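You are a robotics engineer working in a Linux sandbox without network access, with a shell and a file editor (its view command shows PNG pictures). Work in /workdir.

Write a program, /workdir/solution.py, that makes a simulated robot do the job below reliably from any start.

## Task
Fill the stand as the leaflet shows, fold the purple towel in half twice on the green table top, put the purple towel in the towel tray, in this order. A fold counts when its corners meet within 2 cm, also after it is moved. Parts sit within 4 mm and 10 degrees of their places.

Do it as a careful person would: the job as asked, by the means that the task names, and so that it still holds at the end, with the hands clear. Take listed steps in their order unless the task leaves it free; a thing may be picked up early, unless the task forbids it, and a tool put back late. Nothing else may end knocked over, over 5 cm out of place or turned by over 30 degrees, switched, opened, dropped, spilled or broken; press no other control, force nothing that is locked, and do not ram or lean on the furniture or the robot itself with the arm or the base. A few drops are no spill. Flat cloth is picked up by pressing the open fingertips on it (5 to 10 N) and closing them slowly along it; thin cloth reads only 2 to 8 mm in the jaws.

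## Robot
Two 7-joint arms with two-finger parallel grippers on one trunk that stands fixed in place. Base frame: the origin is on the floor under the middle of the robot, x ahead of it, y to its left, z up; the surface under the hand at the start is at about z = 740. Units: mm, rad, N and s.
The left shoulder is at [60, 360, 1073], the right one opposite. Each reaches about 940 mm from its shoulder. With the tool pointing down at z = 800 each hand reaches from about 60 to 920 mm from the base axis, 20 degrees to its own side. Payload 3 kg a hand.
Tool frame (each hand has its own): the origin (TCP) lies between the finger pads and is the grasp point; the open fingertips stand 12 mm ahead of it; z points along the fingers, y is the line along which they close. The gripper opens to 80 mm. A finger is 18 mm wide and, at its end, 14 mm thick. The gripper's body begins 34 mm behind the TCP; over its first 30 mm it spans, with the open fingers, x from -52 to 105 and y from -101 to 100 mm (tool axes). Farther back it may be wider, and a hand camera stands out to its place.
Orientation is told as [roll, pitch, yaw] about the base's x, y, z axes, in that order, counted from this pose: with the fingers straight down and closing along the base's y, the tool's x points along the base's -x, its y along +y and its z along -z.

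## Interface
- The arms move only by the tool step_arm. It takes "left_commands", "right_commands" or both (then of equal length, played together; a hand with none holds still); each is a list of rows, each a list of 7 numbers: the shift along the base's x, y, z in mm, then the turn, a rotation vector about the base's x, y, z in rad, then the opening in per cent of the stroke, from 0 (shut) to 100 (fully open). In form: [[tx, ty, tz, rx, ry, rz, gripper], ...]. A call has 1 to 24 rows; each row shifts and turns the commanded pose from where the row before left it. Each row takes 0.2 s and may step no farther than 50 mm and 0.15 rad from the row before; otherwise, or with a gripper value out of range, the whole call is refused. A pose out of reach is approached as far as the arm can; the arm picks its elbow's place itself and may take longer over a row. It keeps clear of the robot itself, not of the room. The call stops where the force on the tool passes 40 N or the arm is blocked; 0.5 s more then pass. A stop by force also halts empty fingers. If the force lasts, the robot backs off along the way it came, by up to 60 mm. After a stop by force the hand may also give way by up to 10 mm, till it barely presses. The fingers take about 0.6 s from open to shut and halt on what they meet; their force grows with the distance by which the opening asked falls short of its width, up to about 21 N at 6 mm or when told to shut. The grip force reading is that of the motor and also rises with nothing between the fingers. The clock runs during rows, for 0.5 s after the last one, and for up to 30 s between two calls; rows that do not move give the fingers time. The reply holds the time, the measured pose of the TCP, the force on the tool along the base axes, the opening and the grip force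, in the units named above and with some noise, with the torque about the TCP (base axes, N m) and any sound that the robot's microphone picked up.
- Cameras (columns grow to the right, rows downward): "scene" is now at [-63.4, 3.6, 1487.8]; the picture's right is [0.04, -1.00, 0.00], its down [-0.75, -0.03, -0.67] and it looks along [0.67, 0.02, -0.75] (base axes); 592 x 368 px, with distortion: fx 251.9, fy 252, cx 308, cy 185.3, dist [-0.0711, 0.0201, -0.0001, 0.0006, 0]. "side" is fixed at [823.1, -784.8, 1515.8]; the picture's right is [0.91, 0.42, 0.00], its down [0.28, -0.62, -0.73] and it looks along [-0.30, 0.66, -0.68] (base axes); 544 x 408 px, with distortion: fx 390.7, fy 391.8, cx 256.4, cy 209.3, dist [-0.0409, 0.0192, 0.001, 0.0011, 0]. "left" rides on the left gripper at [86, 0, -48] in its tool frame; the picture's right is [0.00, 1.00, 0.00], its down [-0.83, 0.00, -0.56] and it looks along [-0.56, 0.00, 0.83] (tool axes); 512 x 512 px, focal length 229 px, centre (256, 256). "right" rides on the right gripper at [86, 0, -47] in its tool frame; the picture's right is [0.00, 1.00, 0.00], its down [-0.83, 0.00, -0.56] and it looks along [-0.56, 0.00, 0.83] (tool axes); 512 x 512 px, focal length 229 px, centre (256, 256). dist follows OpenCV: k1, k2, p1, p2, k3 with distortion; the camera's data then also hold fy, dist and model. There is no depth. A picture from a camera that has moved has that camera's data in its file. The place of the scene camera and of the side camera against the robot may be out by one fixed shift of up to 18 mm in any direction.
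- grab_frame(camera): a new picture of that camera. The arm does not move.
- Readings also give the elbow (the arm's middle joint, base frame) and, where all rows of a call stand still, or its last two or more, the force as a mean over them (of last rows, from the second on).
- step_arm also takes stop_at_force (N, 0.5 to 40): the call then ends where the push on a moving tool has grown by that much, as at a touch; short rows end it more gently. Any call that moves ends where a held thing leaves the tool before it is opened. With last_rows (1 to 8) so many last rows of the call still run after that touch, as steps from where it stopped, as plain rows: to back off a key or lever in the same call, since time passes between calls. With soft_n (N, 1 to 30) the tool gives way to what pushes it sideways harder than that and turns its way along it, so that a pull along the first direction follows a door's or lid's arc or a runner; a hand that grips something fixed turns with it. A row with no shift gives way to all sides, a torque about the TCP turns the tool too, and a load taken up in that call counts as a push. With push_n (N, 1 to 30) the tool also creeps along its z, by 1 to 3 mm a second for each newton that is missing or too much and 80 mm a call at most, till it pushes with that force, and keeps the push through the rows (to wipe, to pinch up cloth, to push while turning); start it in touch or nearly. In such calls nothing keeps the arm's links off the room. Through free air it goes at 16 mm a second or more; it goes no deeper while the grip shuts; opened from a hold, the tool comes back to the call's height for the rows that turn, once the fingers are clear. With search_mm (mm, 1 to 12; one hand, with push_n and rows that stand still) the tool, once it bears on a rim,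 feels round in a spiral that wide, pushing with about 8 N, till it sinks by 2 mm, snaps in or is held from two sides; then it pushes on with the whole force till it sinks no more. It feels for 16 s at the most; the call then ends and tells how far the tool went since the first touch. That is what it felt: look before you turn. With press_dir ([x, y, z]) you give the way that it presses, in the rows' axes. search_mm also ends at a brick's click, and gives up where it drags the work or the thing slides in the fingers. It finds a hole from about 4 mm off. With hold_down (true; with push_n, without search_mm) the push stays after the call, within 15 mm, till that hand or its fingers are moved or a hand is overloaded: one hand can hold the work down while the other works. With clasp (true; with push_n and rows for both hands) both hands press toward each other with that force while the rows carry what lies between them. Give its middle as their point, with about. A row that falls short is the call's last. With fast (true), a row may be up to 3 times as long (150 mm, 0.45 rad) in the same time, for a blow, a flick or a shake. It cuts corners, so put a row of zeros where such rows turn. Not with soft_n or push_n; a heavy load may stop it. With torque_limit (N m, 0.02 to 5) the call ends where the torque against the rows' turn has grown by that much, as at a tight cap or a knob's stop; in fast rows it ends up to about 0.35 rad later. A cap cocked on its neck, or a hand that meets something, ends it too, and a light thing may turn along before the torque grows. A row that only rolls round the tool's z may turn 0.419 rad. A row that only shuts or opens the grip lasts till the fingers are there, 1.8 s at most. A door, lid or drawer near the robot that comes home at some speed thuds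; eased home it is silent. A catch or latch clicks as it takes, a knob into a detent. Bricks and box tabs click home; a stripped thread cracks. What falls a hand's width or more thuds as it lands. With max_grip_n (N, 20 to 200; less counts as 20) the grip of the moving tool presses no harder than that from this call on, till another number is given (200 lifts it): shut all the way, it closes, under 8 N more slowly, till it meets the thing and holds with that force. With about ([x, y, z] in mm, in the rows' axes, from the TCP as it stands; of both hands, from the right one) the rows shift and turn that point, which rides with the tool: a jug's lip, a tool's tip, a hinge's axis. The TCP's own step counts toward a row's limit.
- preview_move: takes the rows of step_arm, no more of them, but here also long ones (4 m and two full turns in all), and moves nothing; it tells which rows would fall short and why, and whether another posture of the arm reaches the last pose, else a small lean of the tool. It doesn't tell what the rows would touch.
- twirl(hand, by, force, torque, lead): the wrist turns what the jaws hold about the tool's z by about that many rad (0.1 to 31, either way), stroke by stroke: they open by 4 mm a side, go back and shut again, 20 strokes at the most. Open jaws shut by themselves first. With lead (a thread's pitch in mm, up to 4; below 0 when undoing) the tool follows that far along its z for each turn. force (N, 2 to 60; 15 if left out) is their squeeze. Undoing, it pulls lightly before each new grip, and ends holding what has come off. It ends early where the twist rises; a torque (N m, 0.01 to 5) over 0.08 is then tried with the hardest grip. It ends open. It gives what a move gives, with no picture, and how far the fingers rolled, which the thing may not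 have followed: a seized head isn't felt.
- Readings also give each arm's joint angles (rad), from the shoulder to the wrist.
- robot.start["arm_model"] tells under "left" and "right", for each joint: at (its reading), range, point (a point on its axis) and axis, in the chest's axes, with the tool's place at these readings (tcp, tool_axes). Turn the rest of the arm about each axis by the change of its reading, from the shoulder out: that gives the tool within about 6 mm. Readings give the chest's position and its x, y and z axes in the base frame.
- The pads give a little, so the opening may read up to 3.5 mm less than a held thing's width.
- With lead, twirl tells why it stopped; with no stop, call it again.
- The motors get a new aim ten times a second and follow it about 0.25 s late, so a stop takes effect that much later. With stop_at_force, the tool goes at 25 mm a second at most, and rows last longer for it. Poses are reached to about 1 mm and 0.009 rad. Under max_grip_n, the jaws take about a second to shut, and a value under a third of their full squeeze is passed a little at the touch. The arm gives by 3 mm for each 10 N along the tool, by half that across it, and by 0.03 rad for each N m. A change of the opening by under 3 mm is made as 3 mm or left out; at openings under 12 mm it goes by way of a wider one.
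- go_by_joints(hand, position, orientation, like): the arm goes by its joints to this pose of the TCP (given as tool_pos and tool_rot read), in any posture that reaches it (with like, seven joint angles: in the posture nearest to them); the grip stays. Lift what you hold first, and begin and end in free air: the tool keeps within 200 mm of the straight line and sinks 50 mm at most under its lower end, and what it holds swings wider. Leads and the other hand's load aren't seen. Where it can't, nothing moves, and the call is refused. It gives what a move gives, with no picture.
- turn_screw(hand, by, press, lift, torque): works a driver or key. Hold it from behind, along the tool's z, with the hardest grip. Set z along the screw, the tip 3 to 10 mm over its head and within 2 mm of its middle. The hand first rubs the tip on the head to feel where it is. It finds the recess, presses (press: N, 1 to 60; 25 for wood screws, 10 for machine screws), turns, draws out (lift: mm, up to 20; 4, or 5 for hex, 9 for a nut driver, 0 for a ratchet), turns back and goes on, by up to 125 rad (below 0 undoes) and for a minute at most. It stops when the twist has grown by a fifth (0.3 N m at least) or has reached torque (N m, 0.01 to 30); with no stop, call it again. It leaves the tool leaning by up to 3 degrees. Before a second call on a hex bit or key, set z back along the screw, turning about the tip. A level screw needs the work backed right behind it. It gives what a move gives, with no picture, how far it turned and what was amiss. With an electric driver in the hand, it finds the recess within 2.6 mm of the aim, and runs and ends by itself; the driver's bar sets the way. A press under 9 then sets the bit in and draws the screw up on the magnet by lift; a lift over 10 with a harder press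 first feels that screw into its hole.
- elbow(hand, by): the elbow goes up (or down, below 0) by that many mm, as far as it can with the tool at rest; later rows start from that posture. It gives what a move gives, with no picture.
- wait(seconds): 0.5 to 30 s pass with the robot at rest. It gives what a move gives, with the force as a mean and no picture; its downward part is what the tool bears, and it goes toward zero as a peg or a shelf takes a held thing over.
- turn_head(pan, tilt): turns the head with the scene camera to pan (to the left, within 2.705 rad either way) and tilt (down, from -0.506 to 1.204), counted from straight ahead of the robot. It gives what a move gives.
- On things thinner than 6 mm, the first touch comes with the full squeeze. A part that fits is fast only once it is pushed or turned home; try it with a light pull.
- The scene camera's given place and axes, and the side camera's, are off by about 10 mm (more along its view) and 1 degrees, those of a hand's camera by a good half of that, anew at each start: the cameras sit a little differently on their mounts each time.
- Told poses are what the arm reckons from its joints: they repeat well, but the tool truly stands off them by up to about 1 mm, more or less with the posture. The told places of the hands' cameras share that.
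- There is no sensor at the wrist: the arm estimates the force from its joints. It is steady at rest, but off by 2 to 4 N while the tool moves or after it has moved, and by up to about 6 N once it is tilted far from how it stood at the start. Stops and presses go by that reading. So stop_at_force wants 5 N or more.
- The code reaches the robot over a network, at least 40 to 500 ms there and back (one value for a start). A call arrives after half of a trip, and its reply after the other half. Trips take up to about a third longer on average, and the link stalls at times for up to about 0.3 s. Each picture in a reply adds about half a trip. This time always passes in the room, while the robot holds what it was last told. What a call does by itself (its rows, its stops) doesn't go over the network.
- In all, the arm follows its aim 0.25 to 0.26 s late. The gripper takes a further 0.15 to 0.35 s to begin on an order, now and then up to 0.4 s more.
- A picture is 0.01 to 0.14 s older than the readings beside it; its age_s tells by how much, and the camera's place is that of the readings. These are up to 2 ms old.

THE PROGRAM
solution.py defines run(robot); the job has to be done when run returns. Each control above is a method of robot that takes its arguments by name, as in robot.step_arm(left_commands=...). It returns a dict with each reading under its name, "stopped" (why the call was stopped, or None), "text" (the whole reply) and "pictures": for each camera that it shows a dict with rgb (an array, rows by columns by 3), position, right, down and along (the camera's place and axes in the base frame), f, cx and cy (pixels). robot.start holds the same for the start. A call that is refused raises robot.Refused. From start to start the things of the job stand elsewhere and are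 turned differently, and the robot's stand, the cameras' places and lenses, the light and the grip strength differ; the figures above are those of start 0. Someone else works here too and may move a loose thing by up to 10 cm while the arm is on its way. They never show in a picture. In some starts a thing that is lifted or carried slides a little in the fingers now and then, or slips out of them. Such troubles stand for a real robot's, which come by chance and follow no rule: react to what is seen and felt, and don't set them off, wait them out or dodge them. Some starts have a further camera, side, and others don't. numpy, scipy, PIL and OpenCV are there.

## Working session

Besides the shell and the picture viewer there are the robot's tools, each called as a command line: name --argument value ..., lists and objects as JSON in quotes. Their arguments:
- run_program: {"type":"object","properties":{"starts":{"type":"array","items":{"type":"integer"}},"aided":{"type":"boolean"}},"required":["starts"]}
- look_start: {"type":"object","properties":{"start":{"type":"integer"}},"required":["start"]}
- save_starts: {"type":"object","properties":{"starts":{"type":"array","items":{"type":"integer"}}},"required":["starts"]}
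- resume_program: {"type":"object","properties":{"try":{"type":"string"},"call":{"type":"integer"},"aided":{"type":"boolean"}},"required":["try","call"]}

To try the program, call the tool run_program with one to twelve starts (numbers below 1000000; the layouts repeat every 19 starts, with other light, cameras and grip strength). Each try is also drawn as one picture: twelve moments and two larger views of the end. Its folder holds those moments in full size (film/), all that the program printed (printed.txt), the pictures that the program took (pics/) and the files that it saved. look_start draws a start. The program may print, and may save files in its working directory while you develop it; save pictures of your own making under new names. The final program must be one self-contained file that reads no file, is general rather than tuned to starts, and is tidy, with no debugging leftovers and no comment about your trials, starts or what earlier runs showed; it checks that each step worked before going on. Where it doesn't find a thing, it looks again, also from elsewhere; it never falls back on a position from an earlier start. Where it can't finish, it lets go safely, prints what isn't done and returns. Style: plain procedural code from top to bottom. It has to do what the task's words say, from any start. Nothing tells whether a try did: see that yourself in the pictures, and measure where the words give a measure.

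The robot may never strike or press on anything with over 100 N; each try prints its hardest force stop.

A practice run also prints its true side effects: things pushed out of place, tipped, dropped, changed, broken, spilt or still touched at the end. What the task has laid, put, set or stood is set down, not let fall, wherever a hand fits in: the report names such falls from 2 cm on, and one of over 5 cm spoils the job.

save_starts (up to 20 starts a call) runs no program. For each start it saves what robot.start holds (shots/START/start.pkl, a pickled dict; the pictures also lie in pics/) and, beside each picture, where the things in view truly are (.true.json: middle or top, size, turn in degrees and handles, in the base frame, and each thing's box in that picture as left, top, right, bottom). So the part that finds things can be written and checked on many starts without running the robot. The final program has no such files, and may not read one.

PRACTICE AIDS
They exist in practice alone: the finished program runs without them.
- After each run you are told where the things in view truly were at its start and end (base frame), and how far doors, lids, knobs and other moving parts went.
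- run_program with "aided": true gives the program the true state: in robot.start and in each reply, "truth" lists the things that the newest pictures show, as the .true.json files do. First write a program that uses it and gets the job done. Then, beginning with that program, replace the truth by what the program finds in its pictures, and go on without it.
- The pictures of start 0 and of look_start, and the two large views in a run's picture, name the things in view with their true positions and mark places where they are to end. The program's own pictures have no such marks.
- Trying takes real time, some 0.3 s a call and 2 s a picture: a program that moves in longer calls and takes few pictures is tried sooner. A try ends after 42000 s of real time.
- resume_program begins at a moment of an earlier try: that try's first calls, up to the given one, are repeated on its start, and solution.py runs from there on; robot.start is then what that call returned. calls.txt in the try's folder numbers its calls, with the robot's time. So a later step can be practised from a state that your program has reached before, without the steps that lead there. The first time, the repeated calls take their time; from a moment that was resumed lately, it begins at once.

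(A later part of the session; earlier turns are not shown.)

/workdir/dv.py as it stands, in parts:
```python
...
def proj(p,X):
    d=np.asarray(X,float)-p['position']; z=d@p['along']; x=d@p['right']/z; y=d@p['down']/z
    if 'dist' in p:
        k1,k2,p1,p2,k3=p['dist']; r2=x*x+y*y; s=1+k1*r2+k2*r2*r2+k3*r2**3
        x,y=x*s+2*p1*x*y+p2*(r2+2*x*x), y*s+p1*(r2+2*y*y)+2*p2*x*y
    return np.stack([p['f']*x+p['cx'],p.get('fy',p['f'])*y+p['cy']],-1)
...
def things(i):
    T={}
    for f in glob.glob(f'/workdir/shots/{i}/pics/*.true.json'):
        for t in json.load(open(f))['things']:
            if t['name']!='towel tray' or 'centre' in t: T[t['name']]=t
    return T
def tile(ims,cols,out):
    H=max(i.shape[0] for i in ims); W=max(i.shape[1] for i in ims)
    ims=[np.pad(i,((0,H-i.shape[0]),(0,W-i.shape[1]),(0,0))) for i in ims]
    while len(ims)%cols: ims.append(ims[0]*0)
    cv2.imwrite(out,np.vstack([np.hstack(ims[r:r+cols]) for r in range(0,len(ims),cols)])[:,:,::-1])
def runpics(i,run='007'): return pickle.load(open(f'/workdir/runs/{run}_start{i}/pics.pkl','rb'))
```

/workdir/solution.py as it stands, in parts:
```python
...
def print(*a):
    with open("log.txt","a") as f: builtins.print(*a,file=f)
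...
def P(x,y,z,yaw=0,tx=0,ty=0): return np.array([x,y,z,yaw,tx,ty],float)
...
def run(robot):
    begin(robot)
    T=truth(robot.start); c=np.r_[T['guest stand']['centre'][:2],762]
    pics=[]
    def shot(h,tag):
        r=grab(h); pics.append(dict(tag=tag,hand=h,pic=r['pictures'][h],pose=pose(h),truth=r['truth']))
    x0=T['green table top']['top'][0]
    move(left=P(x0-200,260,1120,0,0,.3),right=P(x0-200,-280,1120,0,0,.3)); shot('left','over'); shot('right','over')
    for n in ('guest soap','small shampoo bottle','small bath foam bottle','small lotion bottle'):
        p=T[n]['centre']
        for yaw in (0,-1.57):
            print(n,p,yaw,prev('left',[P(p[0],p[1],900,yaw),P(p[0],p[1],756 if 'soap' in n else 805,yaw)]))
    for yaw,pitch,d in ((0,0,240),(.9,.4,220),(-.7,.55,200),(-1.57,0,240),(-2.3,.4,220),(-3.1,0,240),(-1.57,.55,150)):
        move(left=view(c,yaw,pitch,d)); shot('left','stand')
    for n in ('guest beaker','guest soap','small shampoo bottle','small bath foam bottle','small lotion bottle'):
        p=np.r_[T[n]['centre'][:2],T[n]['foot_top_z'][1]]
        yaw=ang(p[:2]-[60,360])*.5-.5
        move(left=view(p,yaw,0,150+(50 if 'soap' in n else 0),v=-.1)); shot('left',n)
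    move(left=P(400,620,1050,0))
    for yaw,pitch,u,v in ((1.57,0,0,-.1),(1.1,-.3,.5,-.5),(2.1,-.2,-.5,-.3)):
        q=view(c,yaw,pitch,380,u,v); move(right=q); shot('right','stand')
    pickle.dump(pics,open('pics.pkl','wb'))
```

View /workdir/v/a.png

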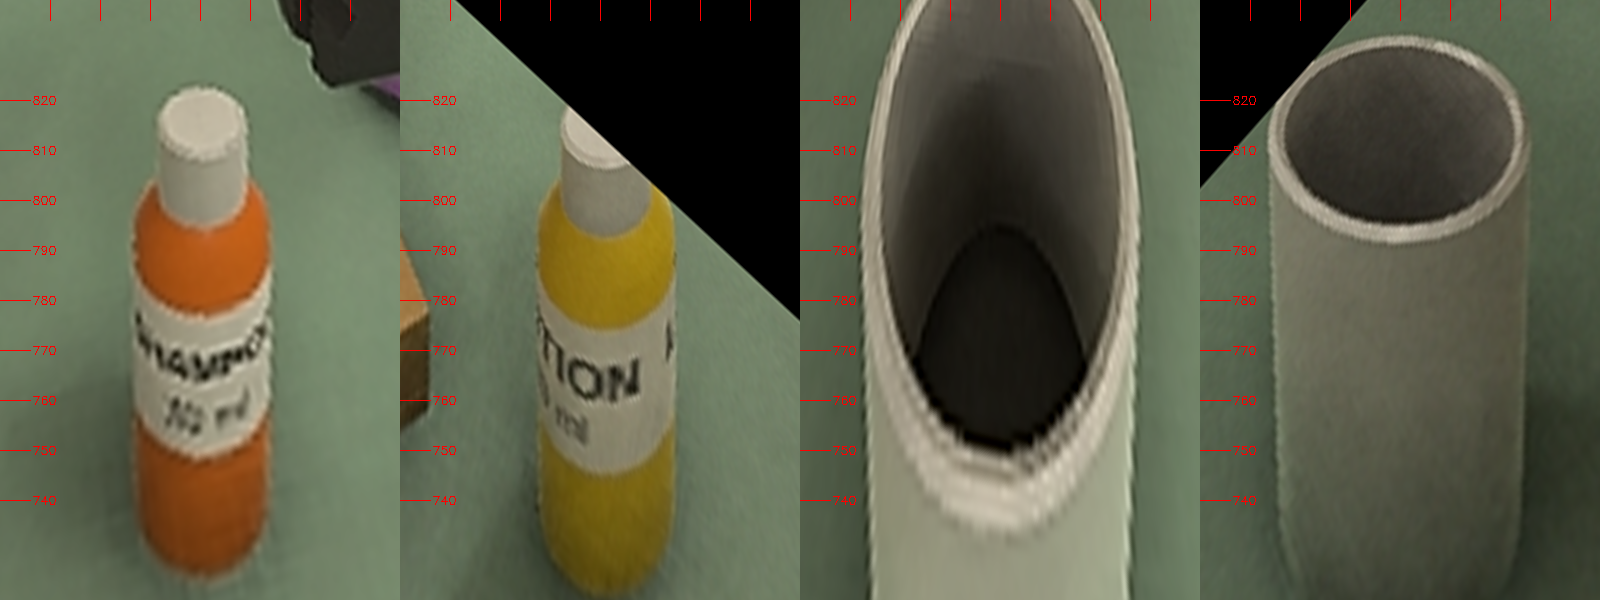

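```bash
cd /workdir
mkdir -p src; cat > src/p1_move.py <<'EOF'
"""Fill the guest stand, fold the purple towel twice and lay it in the towel tray.

Lengths are in mm and angles in rad, in the robot's base frame. A tool pose is
[x, y, z, yaw, pitch, roll]; the place of a thing on the table is [x, y, yaw].
"""
from types import SimpleNamespace

import cv2
import numpy as np
from scipy.ndimage import map_coordinates
from scipy.optimize import least_squares
from scipy.spatial.transform import Rotation

TABLE = 740.0
HANDS = ("left", "right")
SIDE = {"left": 1, "right": -1}
OTHER = {"left": "right", "right": "left"}
TOOL_DOWN = np.diag([-1.0, 1.0, -1.0])
CAMERA_IN_TOOL = np.array([86.0, 0.0, -48.0])
STROKE = 80.0
TRAVEL = TABLE + 135


class Unfinished(Exception):
    """A step could not be done."""


# ---------------------------------------------------------------- geometry

def unit(vector):
    return vector / max(np.linalg.norm(vector), 1e-9)


def heading(angle):
    return np.array([np.cos(angle), np.sin(angle)])


def bearing(vector):
    return float(np.arctan2(vector[1], vector[0]))


def near_angle(angle, reference, period=2 * np.pi):
    """The angle, shifted by whole periods to lie nearest to the reference."""
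    return reference + (angle - reference + period / 2) % period - period / 2


def turned(points, yaw):
    """Points (2-D or 3-D) turned about the vertical."""
    points = np.array(points, float)
    cos, sin = np.cos(yaw), np.sin(yaw)
    points[..., :2] = points[..., :2] @ np.array([[cos, sin], [-sin, cos]])
    return points


def placed(points, place):
    """Points of a thing's own frame, in the base frame when it stands at the place."""
    points = turned(points, place[2])
    points[..., :2] += place[:2]
    return points


def at_height(points, z):
    points = np.asarray(points, float)
    return np.concatenate([points, np.full(points.shape[:-1] + (1,), z)], axis=-1)


def lattice(*axes):
    return np.stack(np.meshgrid(*axes, indexing="ij"), axis=-1).reshape(-1, len(axes)).astype(float)


def pose_at(xy, z, yaw, pitch=0.0, roll=0.0):
    return np.array([xy[0], xy[1], z, yaw, pitch, roll], float)


def raised(pose, by):
    return pose + np.array([0, 0, by, 0, 0, 0])


def at_level(pose, z):
    return raised(pose, z - pose[2])


def tool_axes(pose):
    return Rotation.from_euler("xyz", pose[[5, 4, 3]]).as_matrix() @ TOOL_DOWN


# ---------------------------------------------------------------- the arms

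def shoulder(hand):
    return np.array([60.0, 360.0 * SIDE[hand], 1073.0])


def middle_yaw(hand, xy):
    """The tool's yaw with the last joint in the middle of its range."""
    return bearing(xy[:2] - shoulder(hand)[:2]) - SIDE[hand] * np.pi / 4


def wrist_yaw(hand, xy, yaw):
    return near_angle(yaw, middle_yaw(hand, xy))


def reach_margin(hand, pose):
    """How far the wrist is from being stretched out or folded up; below 0 is out of reach."""
    along = tool_axes(pose)[:, 2]
    back = shoulder(hand) - (pose[:3] - 207 * along)
    distance = np.hypot(back @ along, np.linalg.norm(back - (back @ along) * along) - 88)
    return min(712 - distance, distance - 215)


def tool_pose(bot, hand):
    roll, pitch, yaw = bot.reply[hand + "_tool_rot"]
    last_joint = bot.reply[hand + "_joint angles"][6]
    position = np.array(bot.reply[hand + "_tool_pos"], float)
    expected = middle_yaw(hand, position) + SIDE[hand] * (last_joint + np.pi / 4)
    return np.r_[position, near_angle(yaw, expected), pitch, roll]


def finger_gap(bot, hand):
    return bot.reply[hand + "_finger_gap"]


def rows_along(start, poses, openings):
    """The rows of step_arm that lead from the start through the poses."""
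    rows = []
    for pose, opening in zip(poses, openings):
        turn = Rotation.from_matrix(tool_axes(pose) @ tool_axes(start).T).as_rotvec()
        rows.append([float(v) for v in (*(pose[:3] - start[:3]), *turn, 100 * opening / STROKE)])
        start = pose
    return rows


def send(bot, rows, **options):
    """Play each hand's rows; tells whether all of them ran."""
    count = len(next(iter(rows.values())))
    for hand in rows:
        bot.opening[hand] = rows[hand][-1][6] * STROKE / 100
    for first in range(0, count, 24):
        commands = {hand + "_commands": rows[hand][first:first + 24] for hand in rows}
        bot.reply = bot.robot.step_arm(**commands, **options)
        if bot.reply["stopped"]:
            return False
    return True


def move(bot, ways, step=45.0, opening=None, **options):
    """Lead each hand in `ways` through its pose or poses, starting and ending gently."""
    ways = {hand: np.vstack([tool_pose(bot, hand), way]) for hand, way in ways.items()}
    legs = np.max([np.maximum(np.linalg.norm(np.diff(way[:, :3], axis=0), axis=1) / step,
                              np.linalg.norm(np.diff(way[:, 3:], axis=0), axis=1) / 0.125)
                   for way in ways.values()], axis=0)
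    marks = np.r_[0, np.cumsum(legs + 1e-6)]
    if marks[-1] > 2.1:
        speeds = np.r_[0.35, 0.7, np.ones(int(np.ceil(marks[-1] - 2.1))), 0.7, 0.35]
    else:
        speeds = np.ones(int(np.ceil(marks[-1])))
    times = np.cumsum(speeds) / speeds.sum() * marks[-1]
    rows = {}
    for hand, way in ways.items():
        poses = np.array([np.interp(times, marks, column) for column in way.T]).T
        gap = bot.opening[hand] if opening is None else opening
        rows[hand] = rows_along(way[0], poses, [gap] * len(poses))
    return send(bot, rows, **options)


def set_fingers(bot, hands, openings, **options):
    rows = [[0.0] * 6 + [100 * float(opening) / STROKE] for opening in openings]
    return send(bot, {hand: rows for hand in hands}, **options)


def arrived(bot, hand, pose, within=4.0):
    now = tool_pose(bot, hand)
    return np.linalg.norm(now[:3] - pose[:3]) < within and np.abs(now[3:] - pose[3:]).max() < 0.05


def can_follow(bot, hand, way):
    """Asks the robot whether the hand can go through the poses from where it is."""
    way = np.vstack([tool_pose(bot, hand), way])
    poses = [a + (b - a) * share for a, b in zip(way, way[1:]) for share in (0.34, 0.67, 1.0)]
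    rows = rows_along(way[0], poses, [bot.opening[hand]] * len(poses))
    try:
        return "fall short" not in bot.robot.preview_move(**{hand + "_commands": rows})["text"]
    except bot.robot.Refused:
        return False


def straighten(bot, hand, pose):
    """Go by the joints to a pose in free air, with the elbow up and a little outward."""
    azimuth = bearing(pose[:2] - shoulder(hand)[:2])
    last_joint = SIDE[hand] * (pose[3] - azimuth)
    like = [-SIDE[hand] * azimuth, 0.2, 0.0, 1.9, 0.0, 1.1, float(np.clip(last_joint, -3.5, 2.0))]
    orientation = [float(pose[5]), float(pose[4]), near_angle(float(pose[3]), 0.0)]
    try:
        bot.reply = bot.robot.go_by_joints(hand=hand, position=[float(v) for v in pose[:3]],
                                           orientation=orientation, like=like)
    except bot.robot.Refused:
        return False
    return arrived(bot, hand, pose)


def rest_pose(hand):
    return pose_at((360, 540 * SIDE[hand]), 1090, 0.0)


def travel(bot, goals, level=TRAVEL, opening=None):
    """Take empty hands up, across and down to their goals."""
    ways = {}
    for hand, goal in goals.items():
        now = tool_pose(bot, hand)
        ways[hand] = [at_level(now, max(now[2], level)), at_level(goal, max(goal[2], level)), goal]
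    move(bot, ways, opening=opening)
    for hand, goal in goals.items():
        if not arrived(bot, hand, goal):
            move(bot, {hand: ways[hand][1:]})
    return all(arrived(bot, hand, goal) for hand, goal in goals.items())


EOF
cat > src/p2_see.py <<'EOF'
# ---------------------------------------------------------------- pictures

# A pixel's tone is log(red / green), log(blue / green) and log(green), counted from the table's.
GREEN, WHITE, WOOD, PINK, PURPLE, ORANGE, YELLOW, BLUE, GREY = (1 << bit for bit in range(9))
PALETTE = {GREEN: (0.0, 0.0), WHITE: (0.17, 0.07), WOOD: (0.38, -0.30), PINK: (0.45, 0.15),
           PURPLE: (0.45, 0.48), ORANGE: (0.74, -0.64), YELLOW: (0.29, -0.90), BLUE: (-0.32, 0.48)}
ANY = 511
BRIGHTNESS, REDNESS, BLUE_LIGHT = (0.6, 0.4, 0.0), (1.0, -1.0, 0.0), (0.0, 0.0, 1.0)
FINGER_ROW = 322


def read_picture(bot, hand, picture):
    rgb = cv2.GaussianBlur(np.asarray(picture["rgb"], np.float32), (0, 0), 0.7)
    logs = np.log(rgb + 6)
    tone = np.dstack([logs[..., 0] - logs[..., 1], logs[..., 2] - logs[..., 1], logs[..., 1]])
    sparse = tone[::4, ::4].reshape(-1, 3)
    green = sparse[(sparse[:, 0] < 0) & (sparse[:, 0] - sparse[:, 1] < 0.3) & (sparse[:, 1] < -0.05)
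                   & (sparse[:, 0] + sparse[:, 1] < -0.24) & (sparse[:, 2] > 3.8)]
    if len(green) > 600:
        bot.table_tone[hand] = np.median(green, axis=0)
    tone -= bot.table_tone[hand]
    distances = [(tone[..., 0] - a) ** 2 + (tone[..., 1] - b) ** 2 for a, b in PALETTE.values()]
    colour = np.array(list(PALETTE), np.uint16)[np.argmin(distances, axis=0)]
    colour[(colour == WHITE) & (tone[..., 2] < -0.35)] = GREY
    view = SimpleNamespace(hand=hand, rgb=rgb, tone=tone, colour=colour, focal=float(picture["f"]),
                           centre=np.array([picture["cx"], picture["cy"]], float) - 0.5,
                           told_origin=np.array(picture["position"], float),
                           told_axes=np.array([picture[k] for k in ("right", "down", "along")], float))
    return correct_view(view, bot.mount_error[hand])


def correct_view(view, error):
    """Apply the mount error of the camera: a shift in mm and a turn in mrad, in its own axes."""
    view.origin = view.told_origin + error[:3] @ view.told_axes
    view.axes = Rotation.from_rotvec(error[3:] / 1000).as_matrix() @ view.told_axes
    return view


def look(bot, hand):
    return read_picture(bot, hand, bot.robot.grab_frame(camera=hand)["pictures"][hand])


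def project(view, points):
    local = (points - view.origin) @ view.axes.T
    return view.focal * local[..., :2] / np.maximum(local[..., 2:], 1e-3) + view.centre


def in_sight(view, pixels):
    return ((pixels[..., 0] >= 1) & (pixels[..., 0] <= view.colour.shape[1] - 2)
            & (pixels[..., 1] >= 1) & (pixels[..., 1] <= FINGER_ROW))


def colours_at(view, points):
    """The colour seen toward each point; 0 where the point is not in sight."""
    pixels = project(view, points)
    seen = in_sight(view, pixels)
    index = np.where(seen[..., None], pixels + 0.5, 0).astype(int)
    return view.colour[index[..., 1], index[..., 0]] * seen


def viewpoint(target, yaw, pitch, distance, right=0.0, down=-0.2):
    """The tool pose whose camera has the target at this distance and place in the picture."""
    pose = pose_at((0, 0), 0, yaw, pitch)
    ray = unit(np.array([-0.56 - 0.83 * down, right, 0.83 - 0.56 * down]))
    pose[:3] = target - tool_axes(pose) @ (CAMERA_IN_TOOL + distance * ray)
    return pose


# ---------------------------------------------------------------- shapes of the things

def circle(radius, z, count, centre=(0, 0)):
    """Points of a level circle and their outward normals."""
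    normals = at_height(heading(np.arange(count) * 2 * np.pi / count).T, 0)
    return at_height(centre, TABLE + z) + radius * normals, normals


def rectangle(x0, x1, y0, y1, z, count, sides=range(4)):
    """Points on the sides of a level rectangle and their outward normals."""
    corners = np.array([(x1, y0), (x1, y1), (x0, y1), (x0, y0), (x1, y0)], float)
    shares = np.linspace(0.12, 0.88, count)[:, None]
    points = [corners[i] + shares * (corners[i + 1] - corners[i]) for i in sides]
    normals = [np.tile(heading(i * np.pi / 2), (count, 1)) for i in sides]
    return at_height(np.vstack(points), TABLE + z), at_height(np.vstack(normals), 0)


def facing_up(points):
    points = np.atleast_2d(np.array(points, float))
    return points, np.tile([0.0, 0.0, 1.0], (len(points), 1))


def surface(patches, top, turns):
    """A thing's look: points, normals and colours. The first point is always in view from above.

    `top` is its height and `turns` the angles in which it is looked for.
    """
    return SimpleNamespace(points=np.vstack([p for (p, _), _ in patches]),
                           normals=np.vstack([n for (_, n), _ in patches]),
                           colours=np.concatenate([[c] * len(p) for (p, _), c in patches]).astype(np.uint16),
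                           top=TABLE + top, turns=np.atleast_1d(turns))


def outline(pieces):
    """A thing's edges: points, normals and the colour mix that grows outward across each."""
    return SimpleNamespace(points=np.vstack([p for (p, _), _ in pieces]),
                           normals=np.vstack([n for (_, n), _ in pieces]),
                           mixes=np.vstack([[mix] * len(p) for (p, _), mix in pieces]))


ALL_ROUND = np.arange(-np.pi, np.pi, np.pi / 24)
HALF_ROUND = ALL_ROUND[12:36]
STAND_TOP = TABLE + 22
STAND_FLOOR = TABLE + 6
BEAKER_HOLE = (0.0, 63.5)
BOTTLE_HOLES = {ORANGE: (-43.0, -6.5), BLUE: (0.0, -6.5), YELLOW: (43.0, -6.5)}
SOAP_DISH = (0.0, -65.3)

STAND_LOOK = surface(
    [(facing_up(lattice([0, -56, -28, 28, 56], [22, 30], [STAND_TOP])), WOOD),
     (facing_up(lattice([-56, -38, 38, 56], [50, 70, 90], [STAND_TOP])), WOOD),
     (facing_up(lattice([-56, -20, 20, 56], [-55, -72, -90], [STAND_FLOOR])), WOOD | PINK),
     (facing_up(circle(5, 17, 8, BOTTLE_HOLES[BLUE])[0]), BLUE | GREY | WHITE),
     (facing_up(rectangle(-76, 76, -109, 109, 12, 7)[0]), ANY - WOOD)], 22, ALL_ROUND)
STAND_EDGES = outline(
    [(circle(25.7, 22, 36, BEAKER_HOLE), BRIGHTNESS)]
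    + [(circle(14.4, 22, 20, hole), BRIGHTNESS) for hole in BOTTLE_HOLES.values()]
    + [(rectangle(-64, 64, -34, 97.5, 22, 16, range(3)), np.negative(REDNESS)),
       (rectangle(-34.4, 34.4, -88.8, -41.7, 14, 8), BRIGHTNESS)])

TRAY_FLOOR = TABLE + 4
TRAY_LOOK = surface(
    [(facing_up(lattice([0, -60, 60], [0, -100, 100], [TRAY_FLOOR])), WHITE | GREY | PURPLE),
     (facing_up(rectangle(-100, 100, -140, 140, 15, 8)[0]), WHITE | GREY),
     (facing_up(rectangle(-122, 122, -162, 162, 15, 8)[0]), GREEN | PURPLE)], 25, HALF_ROUND)


def on_leaflet(across, up):
    """Points of the leaning leaflet, from the middle of its lower edge."""
    spots = lattice(across, up)
    return np.c_[0.47 * spots[:, 1], spots[:, 0], TABLE + 0.88 * spots[:, 1]]


LEAFLET_LOOK = surface(
    [(facing_up(on_leaflet(np.r_[0, np.linspace(-200, 200, 20)], [7])), WHITE),
     (facing_up(on_leaflet([-202, 202], [20, 40, 70, 100, 140, 180])), WHITE),
     (facing_up(lattice([-8], np.linspace(-200, 200, 20), [TABLE])), GREEN),
     (facing_up(lattice([0, 5, 10], [-220, 220], [TABLE])), GREEN)], 265, np.linspace(-0.5, 0.5, 21))


def bottle_walls(colour):
    return [(circle(13.3, z, 10), c) for z, c in ((6, colour), (14, colour), (34, WHITE | GREY), (52, colour))]


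def laid_down(patches, height, radius):
    """The patches of an upright round thing, laid on its side with its top toward +x."""
    turn = np.array([[0, 0, -1], [0, 1, 0], [1, 0, 0]])
    middle = np.array([0, 0, TABLE + height / 2])
    return [(((points - middle) @ turn + [0, 0, TABLE + radius], normals @ turn), colour)
            for (points, normals), colour in patches]


def bottle(name, colour):
    cap = [(facing_up(np.vstack([[0, 0, TABLE + 76], circle(5.5, 76, 8)[0]])), WHITE)]
    shoulders = [(facing_up(circle(11.5, 57, 10)[0]), colour | WHITE)]
    upright = surface(cap + shoulders + [(facing_up(circle(11.8, 56, 10)[0]), colour)] + bottle_walls(colour)
                      + [(facing_up(circle(17, 76, 8)[0]), ANY - WHITE)], 76, 0.0)
    lying = surface([(facing_up(lattice([-27, -33, -22, 13, 17], [0, -6, 6], [TABLE + 25])), colour),
                     (facing_up(lattice([-10, -2, 6, 28, 34], [0, -5, 5], [TABLE + 23])), WHITE | GREY),
                     (facing_up(rectangle(-46, 46, -21, 21, 13, 4)[0]), ANY - colour - WHITE)], 27, ALL_ROUND)
    edges = outline([(circle(9, 76, 28), np.negative(BLUE_LIGHT))])
    return SimpleNamespace(name=name, looks={"upright": upright, "lying": lying}, edges=edges, radius=13.5,
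                           width=27.0, grip_height=50.0, seat=BOTTLE_HOLES[colour], is_round=True)


def beaker():
    upright = surface([(facing_up(circle(24.2, 75, 20)[0]), WHITE),
                       (facing_up(circle(9, 75, 8)[0]), GREY | GREEN),
                       (facing_up(circle(15, 75, 8)[0]), GREY | WHITE),
                       (circle(25, 40, 8), WHITE | GREY),
                       (facing_up(circle(33, 75, 16)[0]), GREEN | GREY | PURPLE | WOOD)], 75, 0.0)
    lying = surface([(facing_up(lattice([0, -15, 15, -30, 30], [0, -12, 12], [TABLE + 48])), WHITE),
                     (facing_up(rectangle(-50, 50, -36, 36, 25, 5)[0]), GREEN | PURPLE | WOOD)], 51, HALF_ROUND)
    edges = outline([(circle(25.7, 75, 36), np.negative(BRIGHTNESS)), (circle(22.9, 75, 36), BRIGHTNESS)])
    return SimpleNamespace(name="beaker", looks={"upright": upright, "lying": lying}, edges=edges, radius=26.0,
                           width=51.0, grip_height=56.0, seat=BEAKER_HOLE, is_round=True)


def soap():
    def block(length, width, height):
        x, y = length / 2, width / 2
        return surface([(facing_up(lattice([0, 5 - x, x - 5], [0, 5 - y, y - 5], [TABLE + height])), PINK),
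                        (facing_up(rectangle(4 - x, x - 4, 4 - y, y - 4, height, 4)[0]), PINK),
                        (facing_up(rectangle(-x - 7, x + 7, -y - 7, y + 7, height / 2, 4)[0]), ANY - PINK)],
                       height, HALF_ROUND)

    edges = outline([(rectangle(-32, 32, -21, 21, 18, 12), np.negative(REDNESS))])
    return SimpleNamespace(name="soap", looks={"upright": block(64, 42, 22), "lying": block(64, 22, 42)},
                           edges=edges, radius=36.0, width=64.0, grip_height=23.0, seat=SOAP_DISH, is_round=False)


def leaflet_parts():
    """The parts, in the order of the leaflet's steps."""
    return [beaker(), bottle("shampoo", ORANGE), bottle("bath foam", BLUE), bottle("lotion", YELLOW), soap()]


# ---------------------------------------------------------------- finding things

def likeness(views, shape, spots, yaw, lift=0.0):
    """For each spot, the share of the shape's points in sight that show their colour there."""
    normals = turned(shape.normals, yaw)
    points = turned(shape.points, yaw)[None] + at_height(spots, lift)[:, None]
    hits, seen = np.zeros(len(spots)), np.zeros(len(spots))
    for view in views:
        colours = colours_at(view, points)
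        colours[np.einsum("spk,pk->sp", view.origin - points, normals) <= 0] = 0
        hits += np.count_nonzero(colours & shape.colours, axis=1)
        seen += np.count_nonzero(colours, axis=1)
    return hits / np.maximum(seen, 0.6 * len(shape.points))


def find(views, shape, spots, spacing, lift=0.0):
    """The place among the spots where the shape fits the views best, and its likeness."""
    marks = at_height(spots, shape.points[0, 2] + lift)
    if np.abs(shape.points[0, :2]).max() < 30:
        spots = spots[np.any([colours_at(v, marks) & shape.colours[0] for v in views], axis=0)
                      | (len(shape.turns) == 1 and shape.points[0, 0] != 0)]
    if not len(spots):
        return np.zeros(3), 0.0
    scores = np.array([likeness(views, shape, spots, yaw, lift) for yaw in shape.turns])
    turn, spot = np.unravel_index(scores.argmax(), scores.shape)
    steps = np.linspace(-1.5, 1.5, 9)
    turns = shape.turns[turn] + (steps * 0.09 if len(shape.turns) > 1 else np.zeros(1))
    spots = spots[spot] + lattice(steps * spacing, steps * spacing)
    scores = np.array([likeness(views, shape, spots, yaw, lift) for yaw in turns])
    turn, spot = np.nonzero(scores >= scores.max() - 0.02)
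    return np.r_[spots[spot].mean(axis=0), turns[turn].mean()], scores.max()


def spots_round(xy, reach, spacing):
    steps = np.arange(-reach, reach + 1, spacing)
    return np.asarray(xy[:2]) + lattice(steps, steps)


def trace_edges(view, edges, place, reach, lift=0.0):
    """Where the edges show in the view: which were found, their pixels and normals there."""
    points = placed(edges.points, place) + [0, 0, lift]
    normals = turned(edges.normals, place[2])
    pixels = project(view, points)
    along = project(view, points + np.cross(normals, [0, 0, 1])) - pixels
    across = along[:, ::-1] * [-1, 1] / np.linalg.norm(along, axis=1, keepdims=True)
    across *= np.sign(np.sum((project(view, points + normals) - pixels) * across, axis=1, keepdims=True))
    offsets = np.arange(-reach - 1, reach + 1.01, 0.5)
    probes = pixels[:, None] + across[:, None] * offsets[:, None]
    values = sum(map_coordinates(view.rgb[..., k], [probes[..., 1], probes[..., 0]], order=1, mode="nearest")
                 * edges.mixes[:, k:k + 1] for k in range(3))
    slope = values[:, 2:] - values[:, :-2]
    peak = np.argmax(slope[:, 1:-1], axis=1) + 1
    before, best, after = (slope[np.arange(len(peak)), peak + k] for k in (-1, 0, 1))
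    shift = offsets[peak + 1] + np.clip((before - after) / np.minimum(before - 2 * best + after, -1e-6), -2, 2) / 4
    against_table = edges.mixes.sum(axis=1) == 0
    side_hidden = np.sum((view.origin - points) * normals, axis=1) < 0
    found = (best > 3) & in_sight(view, pixels) & (side_hidden | ~against_table)
    return found, (pixels + across * shift[:, None])[found], across[found]


def edge_errors(view, edges, place, lift, traced):
    found, pixels, across = traced
    return np.sum((project(view, placed(edges.points[found], place) + [0, 0, lift]) - pixels) * across, axis=1)


def fit_edges(view, edges, place, lift=0.0, loose_height=False):
    """The place refined on the edges in the view, the height shift, and the share of edges that agree."""
    guess = np.r_[place, lift]
    stiffness = np.array([0.01, 0.01, 0.5, 0.02 if loose_height else 100.0])
    for reach in (9, 6, 3, 2):
        traced = trace_edges(view, edges, guess[:3], reach, guess[3])
        if traced[0].sum() < 12:
            return place, lift, 0.0
        start = np.r_[guess[:3], lift]
        guess = least_squares(lambda v: np.r_[edge_errors(view, edges, v[:3], v[3], traced), (v - start) * stiffness],
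                              guess, loss="cauchy", f_scale=reach / 5, x_scale=[1, 1, 0.01, 1]).x
    agree = np.abs(edge_errors(view, edges, guess[:3], guess[3], traced)) < 0.7
    return guess[:3], guess[3], agree.sum() / len(edges.points)


def calibrate(bot, views, stand):
    """Find how the hand cameras truly sit, from views of the stand; returns its place."""
    traced = []
    for view in views:
        place = find([view], STAND_LOOK, spots_round(stand, 24, 6), 4)[0]
        place, lift, agree = fit_edges(view, STAND_EDGES, place, loose_height=True)
        if agree > 0.3:
            traced.append((view, trace_edges(view, STAND_EDGES, place, 2, lift)))

    def errors(values):
        mounts = dict(zip(HANDS, values[4:].reshape(2, 6)))
        misses = [edge_errors(correct_view(view, mounts[view.hand]), STAND_EDGES, values[:3], values[3], edges)
                  for view, edges in traced]
        return np.concatenate(misses + [values[4:] * np.tile([0.06] * 3 + [0.03] * 3, 2), values[3:4]])

    if any(sum(view.hand == hand for view, _ in traced) < least for hand, least in zip(HANDS, (3, 2))):
        return None
    values = least_squares(errors, np.r_[stand, np.zeros(13)], loss="soft_l1", f_scale=0.5).x
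    fit = least_squares(errors, values, loss="cauchy", f_scale=0.4)
    if np.median(np.abs(fit.fun)) > 0.35:
        return None
    bot.mount_error = dict(zip(HANDS, fit.x[4:].reshape(2, 6)))
    return fit.x[:3]


EOF
cat > t1.py <<'EOF'
import sys,time
exec(open('src/p1_move.py').read()+open('src/p2_see.py').read())
from dv import things,runpics,tile,pickle
np.set_printoptions(precision=1,suppress=True,linewidth=170)
def newbot(): return SimpleNamespace(table_tone={h:np.array([-.13,-.23,4.87]) for h in HANDS},mount_error={h:np.zeros(6) for h in HANDS})
NAMES={'beaker':'guest beaker','shampoo':'small shampoo bottle','bath foam':'small bath foam bottle','lotion':'small lotion bottle','soap':'guest soap'}
if __name__=='__main__':
  for i in (1,5,6,10,11,18):
    bot=newbot(); P=runpics(i); T=things(i); V=[read_picture(bot,v['hand'],v['pic']) for v in P]
    t0=time.time(); over=V[:2]
    sp=lattice(np.arange(200,1000,8.),np.arange(-750,750,8.))
    st,sc=find(over,STAND_LOOK,sp,8); t=T['guest stand']; print(i,'stand',st[:2]-t['centre'][:2],round(np.degrees(near_angle(st[2]-np.radians(t['yaw']),0)),1),round(sc,2),round(time.time()-t0,1))
    for sub in ([2,3,4,5,6,7,8],[2,3,5,6,8],[2,3,6,8]):
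        bot=newbot(); W=[read_picture(bot,P[k]['hand'],P[k]['pic']) for k in sub+[14,15,16]]
        s=calibrate(bot,W,st); print('  cal',s is not None and s[:2]-t['centre'][:2],bot.mount_error['left'],bot.mount_error['right'])
    for v in V: correct_view(v,bot.mount_error[v.hand])
    t0=time.time()
    p,sc=find(over,TRAY_LOOK,sp[::2],8); t=T['towel tray']; print('  tray',p[:2]-t['centre'][:2],round(np.degrees(near_angle(p[2]-np.radians(t['yaw']),0,np.pi)),1),round(sc,2),round(time.time()-t0,1),end='')
    t0=time.time();p,sc=find(over,LEAFLET_LOOK,sp,8); print('  leaflet',p[:2],round(np.degrees(p[2]),1),round(sc,2),round(time.time()-t0,1))
    sp=lattice(np.arange(200,900,5.),np.arange(-150,700,5.))
    for part in leaflet_parts():
        t=T[NAMES[part.name]]; t0=time.time(); out=[]
        for k,sh in part.looks.items():
            p,sc=find(over,sh,sp,5); out.append(f"{k} {p[:2]-t['centre'][:2]} {sc:.2f}")
        print('    ',part.name,*out,round(time.time()-t0,1))
EOF
python3 t1.py
```

```text
1 stand [0.8 1. ] -0.4 0.96 0.7
  cal [ 1.2 -0.6] [ 1.6 -2.7  4.1  8.9  3.  -1.2] [-2.1  2.8 -0.7  1.3  6.8 -5.1]
  cal [ 1.2 -0.7] [ 1.7 -2.4  4.3  7.3  3.3 -0.2] [-2.1  2.7 -0.7  1.1  7.  -4.8]
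  cal [ 1.2 -0.8] [ 1.8 -2.3  4.   7.1  3.5  0.5] [-2.1  3.2 -1.   0.5  6.9 -4.5]
  tray [2.9 0.7] -0.2 1.0 0.4  leaflet [ 334.5 -113.5] -24.9 0.69 0.4
     beaker upright [-0.4  0.8] 0.93 lying [-166.1  -37.5] 0.83 0.7
     shampoo upright [  22.8 -364.7] 0.48 lying [204.2 256.2] 0.59 0.1
     bath foam upright [ 1.1 -0.5] 0.69 lying [-0.4  1.4] 0.69 0.1
     lotion upright [-200.2 -319.7] 0.48 lying [6.5 3.9] 0.65 0.1
     soap upright [ 2.1 -0.3] 1.00 lying [ 4.6 -1.7] 0.93 0.1
5 stand [ 5.7 -3.2] 0.2 1.0 3.6
  cal [ 0.7 -0.5] [ 3.4 -4.4  3.9  1.6  1.   7.8] [-4.7  0.5 -2.9 -4.2 11.1 10.3]
  cal [ 0.6 -0.5] [ 3.2 -4.4  3.6  1.8  0.2  7.7] [-4.6  0.7 -3.  -4.1 10.9 10.7]
  cal [ 0.6 -0.5] [ 3.4 -4.3  3.5  1.3  1.2  8.3] [-4.6  0.7 -3.1 -4.  10.9 10.8]
  tray [2. 1.] 1.3 1.0 0.7  leaflet [791.1  67.5] 0.7 0.86 0.5
     beaker upright [ 0.8 -0.8] 0.92 lying [-308.3  344.9] 0.91 0.7
     shampoo upright [ 4.  -1.1] 0.60 lying [ 4. -3.] 0.70 0.1
     bath foam upright [ 1. -1.] 0.76 lying [-3.2  2.9] 0.63 0.1
     lotion upright [ 0.2 -0.8] 0.67 lying [-1.4 -3.1] 0.67 0.2
     soap upright [ 0.3 -1.1] 1.00 lying [ -9.  -12.4] 0.86 0.2
6 stand [-8.5  1.3] -1.1 1.0 5.1
  cal False [0. 0. 0. 0. 0. 0.] [0. 0. 0. 0. 0. 0.]
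  cal False [0. 0. 0. 0. 0. 0.] [0. 0. 0. 0. 0. 0.]
  cal False [0. 0. 0. 0. 0. 0.] [0. 0. 0. 0. 0. 0.]
  tray [-0.8  6.1] 0.3 1.0 1.3  leaflet [744.5 -65.5] 2.6 0.85 0.8
     beaker upright [-7.8  3.6] 0.93 lying [ 38.2 -83.2] 0.78 1.3
     shampoo upright [-5.   4.1] 0.67 lying [-6.3  8.5] 0.61 0.2
     bath foam upright [-222.1 -412.3] 0.46 lying [-112.1  284.1] 0.52 0.1
     lotion upright [-6.   4.9] 0.75 lying [-6.   6.1] 0.67 0.1
     soap upright [-6.2  1.8] 1.00 lying [ -4.  -11.7] 0.93 0.2
10 stand [-3.8 -5.9] -0.1 1.0 1.8
  cal [-0.   0.6] [ -0.9  -0.7  -4.    8.3 -11.    2.6] [ 1.2  4.1  3.4 -9.   0.4  0.9]
  cal [-0.   0.6] [ -0.9  -0.5  -4.    7.4 -11.3   3.1] [ 1.1  4.1  3.4 -9.1  0.1  1. ]
  cal [0.  0.5] [ -0.6  -0.5  -4.2   7.3 -10.    4.4] [ 0.8  4.3  3.3 -9.3 -0.5  0.9]
  tray [-0.9 -0.4] 0.7 1.0 0.4  leaflet [ 314.4 -450.6] -9.5 0.77 0.3
     beaker upright [-1.8 -2.1] 0.91 lying [ -3.1 -16.5] 0.80 0.9
     shampoo upright [-0.8  1.1] 0.55 lying [150.   15.1] 0.50 0.1
     bath foam upright [ 0.9 -0.9] 0.68 lying [-1.  -4.6] 0.67 0.1
     lotion upright [-0.2  1. ] 0.65 lying [ -9.9 -10.2] 0.65 0.1
     soap upright [-1.  -2.6] 0.96 lying [-0.7  4.6] 0.81 0.2
11 stand [-1.2 -1.2] 0.3 1.0 1.0
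  cal [0.9 0. ] [ 4.  -4.1 -4.1  7.8  7.4  0.2] [-0.5 -7.7 -0.6  4.9  2.2  2.2]
  cal [ 0.9 -0. ] [ 4.2 -3.9 -3.7  6.8  7.5  2. ] [-0.5 -8.  -0.4  5.3  2.5  2.5]
  cal [0.9 0. ] [ 4.1 -4.  -3.5  7.   7.1  1. ] [-0.5 -8.2 -0.2  5.3  2.6  2.4]
  tray [1.1 2.8] -0.4 1.0 0.4  leaflet [ 319. -357.] 0.9 0.74 0.4
     beaker upright [ -22.9 -325.5] 0.67 lying [-9.8  4.2] 0.94 0.7
     shampoo upright [-132.1   87.5] 0.43 lying [-15.5 415.3] 0.52 0.1
     bath foam upright [1.1 0.9] 0.75 lying [1.9 7.9] 0.71 0.1
     lotion upright [1.9 0.1] 0.49 lying [161.8 227.5] 0.52 0.1
     soap upright [-0.1 -2.3] 1.00 lying [  4.1 -11.8] 0.93 0.1
18 stand [-3. -7.] 0.9 1.0 3.2
  cal [ 0.  -0.5] [ 0.7  4.5 -4.7 -6.3 -2.8  3.8] [  1.8  -0.3   1.7  -9.9 -11.3  -4.4]
  cal [-0.1 -0.4] [ 0.5  4.2 -5.5 -4.3 -4.5  4.2] [  1.7   0.2   1.3 -10.  -12.   -3.9]
  cal [-0.1 -0.4] [ 0.6  4.3 -5.1 -5.2 -3.8  4.4] [  1.7   0.    1.5 -10.  -11.8  -4.1]
  tray [-9.5  2. ] 2.1 0.98 0.5  leaflet [ 532.  -538.3] -14.0 0.82 0.3
     beaker upright [-2.2  1.8] 0.89 lying [-190.7  610.5] 0.81 0.6
     shampoo upright [-2.1 -2.8] 0.47 lying [205.4 -22.9] 0.54 0.0
     bath foam upright [-1.1 -0.9] 0.66 lying [ 2.6 -1.5] 0.59 0.0
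     lotion upright [-288.8 -129.1] 0.51 lying [-146.1 -176.1] 0.55 0.1
     soap upright [-0.2 -1.1] 1.00 lying [-13.   -8.4] 0.72 0.1
```

```bash
cd /workdir; cat >> t1.py <<'EOF'
def labelimg(v):
    C={GREEN:(60,110,60),WHITE:(255,255,255),WOOD:(140,90,40),PINK:(255,150,170),PURPLE:(140,0,200),ORANGE:(255,70,0),YELLOW:(255,255,0),BLUE:(0,60,255),GREY:(90,90,90)}
    im=np.zeros(v.colour.shape+(3,),np.uint8)
    for k,c in C.items(): im[v.colour==k]=c
    return im
EOF
cat > t2.py <<'EOF'
__name__='x'; exec(open('t1.py').read())
ims=[]
for i,k in ((1,0),(11,0),(18,0),(6,14),(6,15),(6,16)):
    bot=newbot(); v=runpics(i)[k]; V=read_picture(bot,v['hand'],v['pic']); print(bot.table_tone[v['hand']]*10)
    ims.append(labelimg(V)[:400])
tile(ims,3,'v/a.png')
EOF
python3 t2.py
```

```text
[-1.  -2.5 48.3]
[-1.8 -2.2 49.5]
[-1.6 -1.7 49.5]
[-1.4 -2.3 48.6]
[-1.4 -2.3 48.3]
[-1.4 -2.3 48. ]
```

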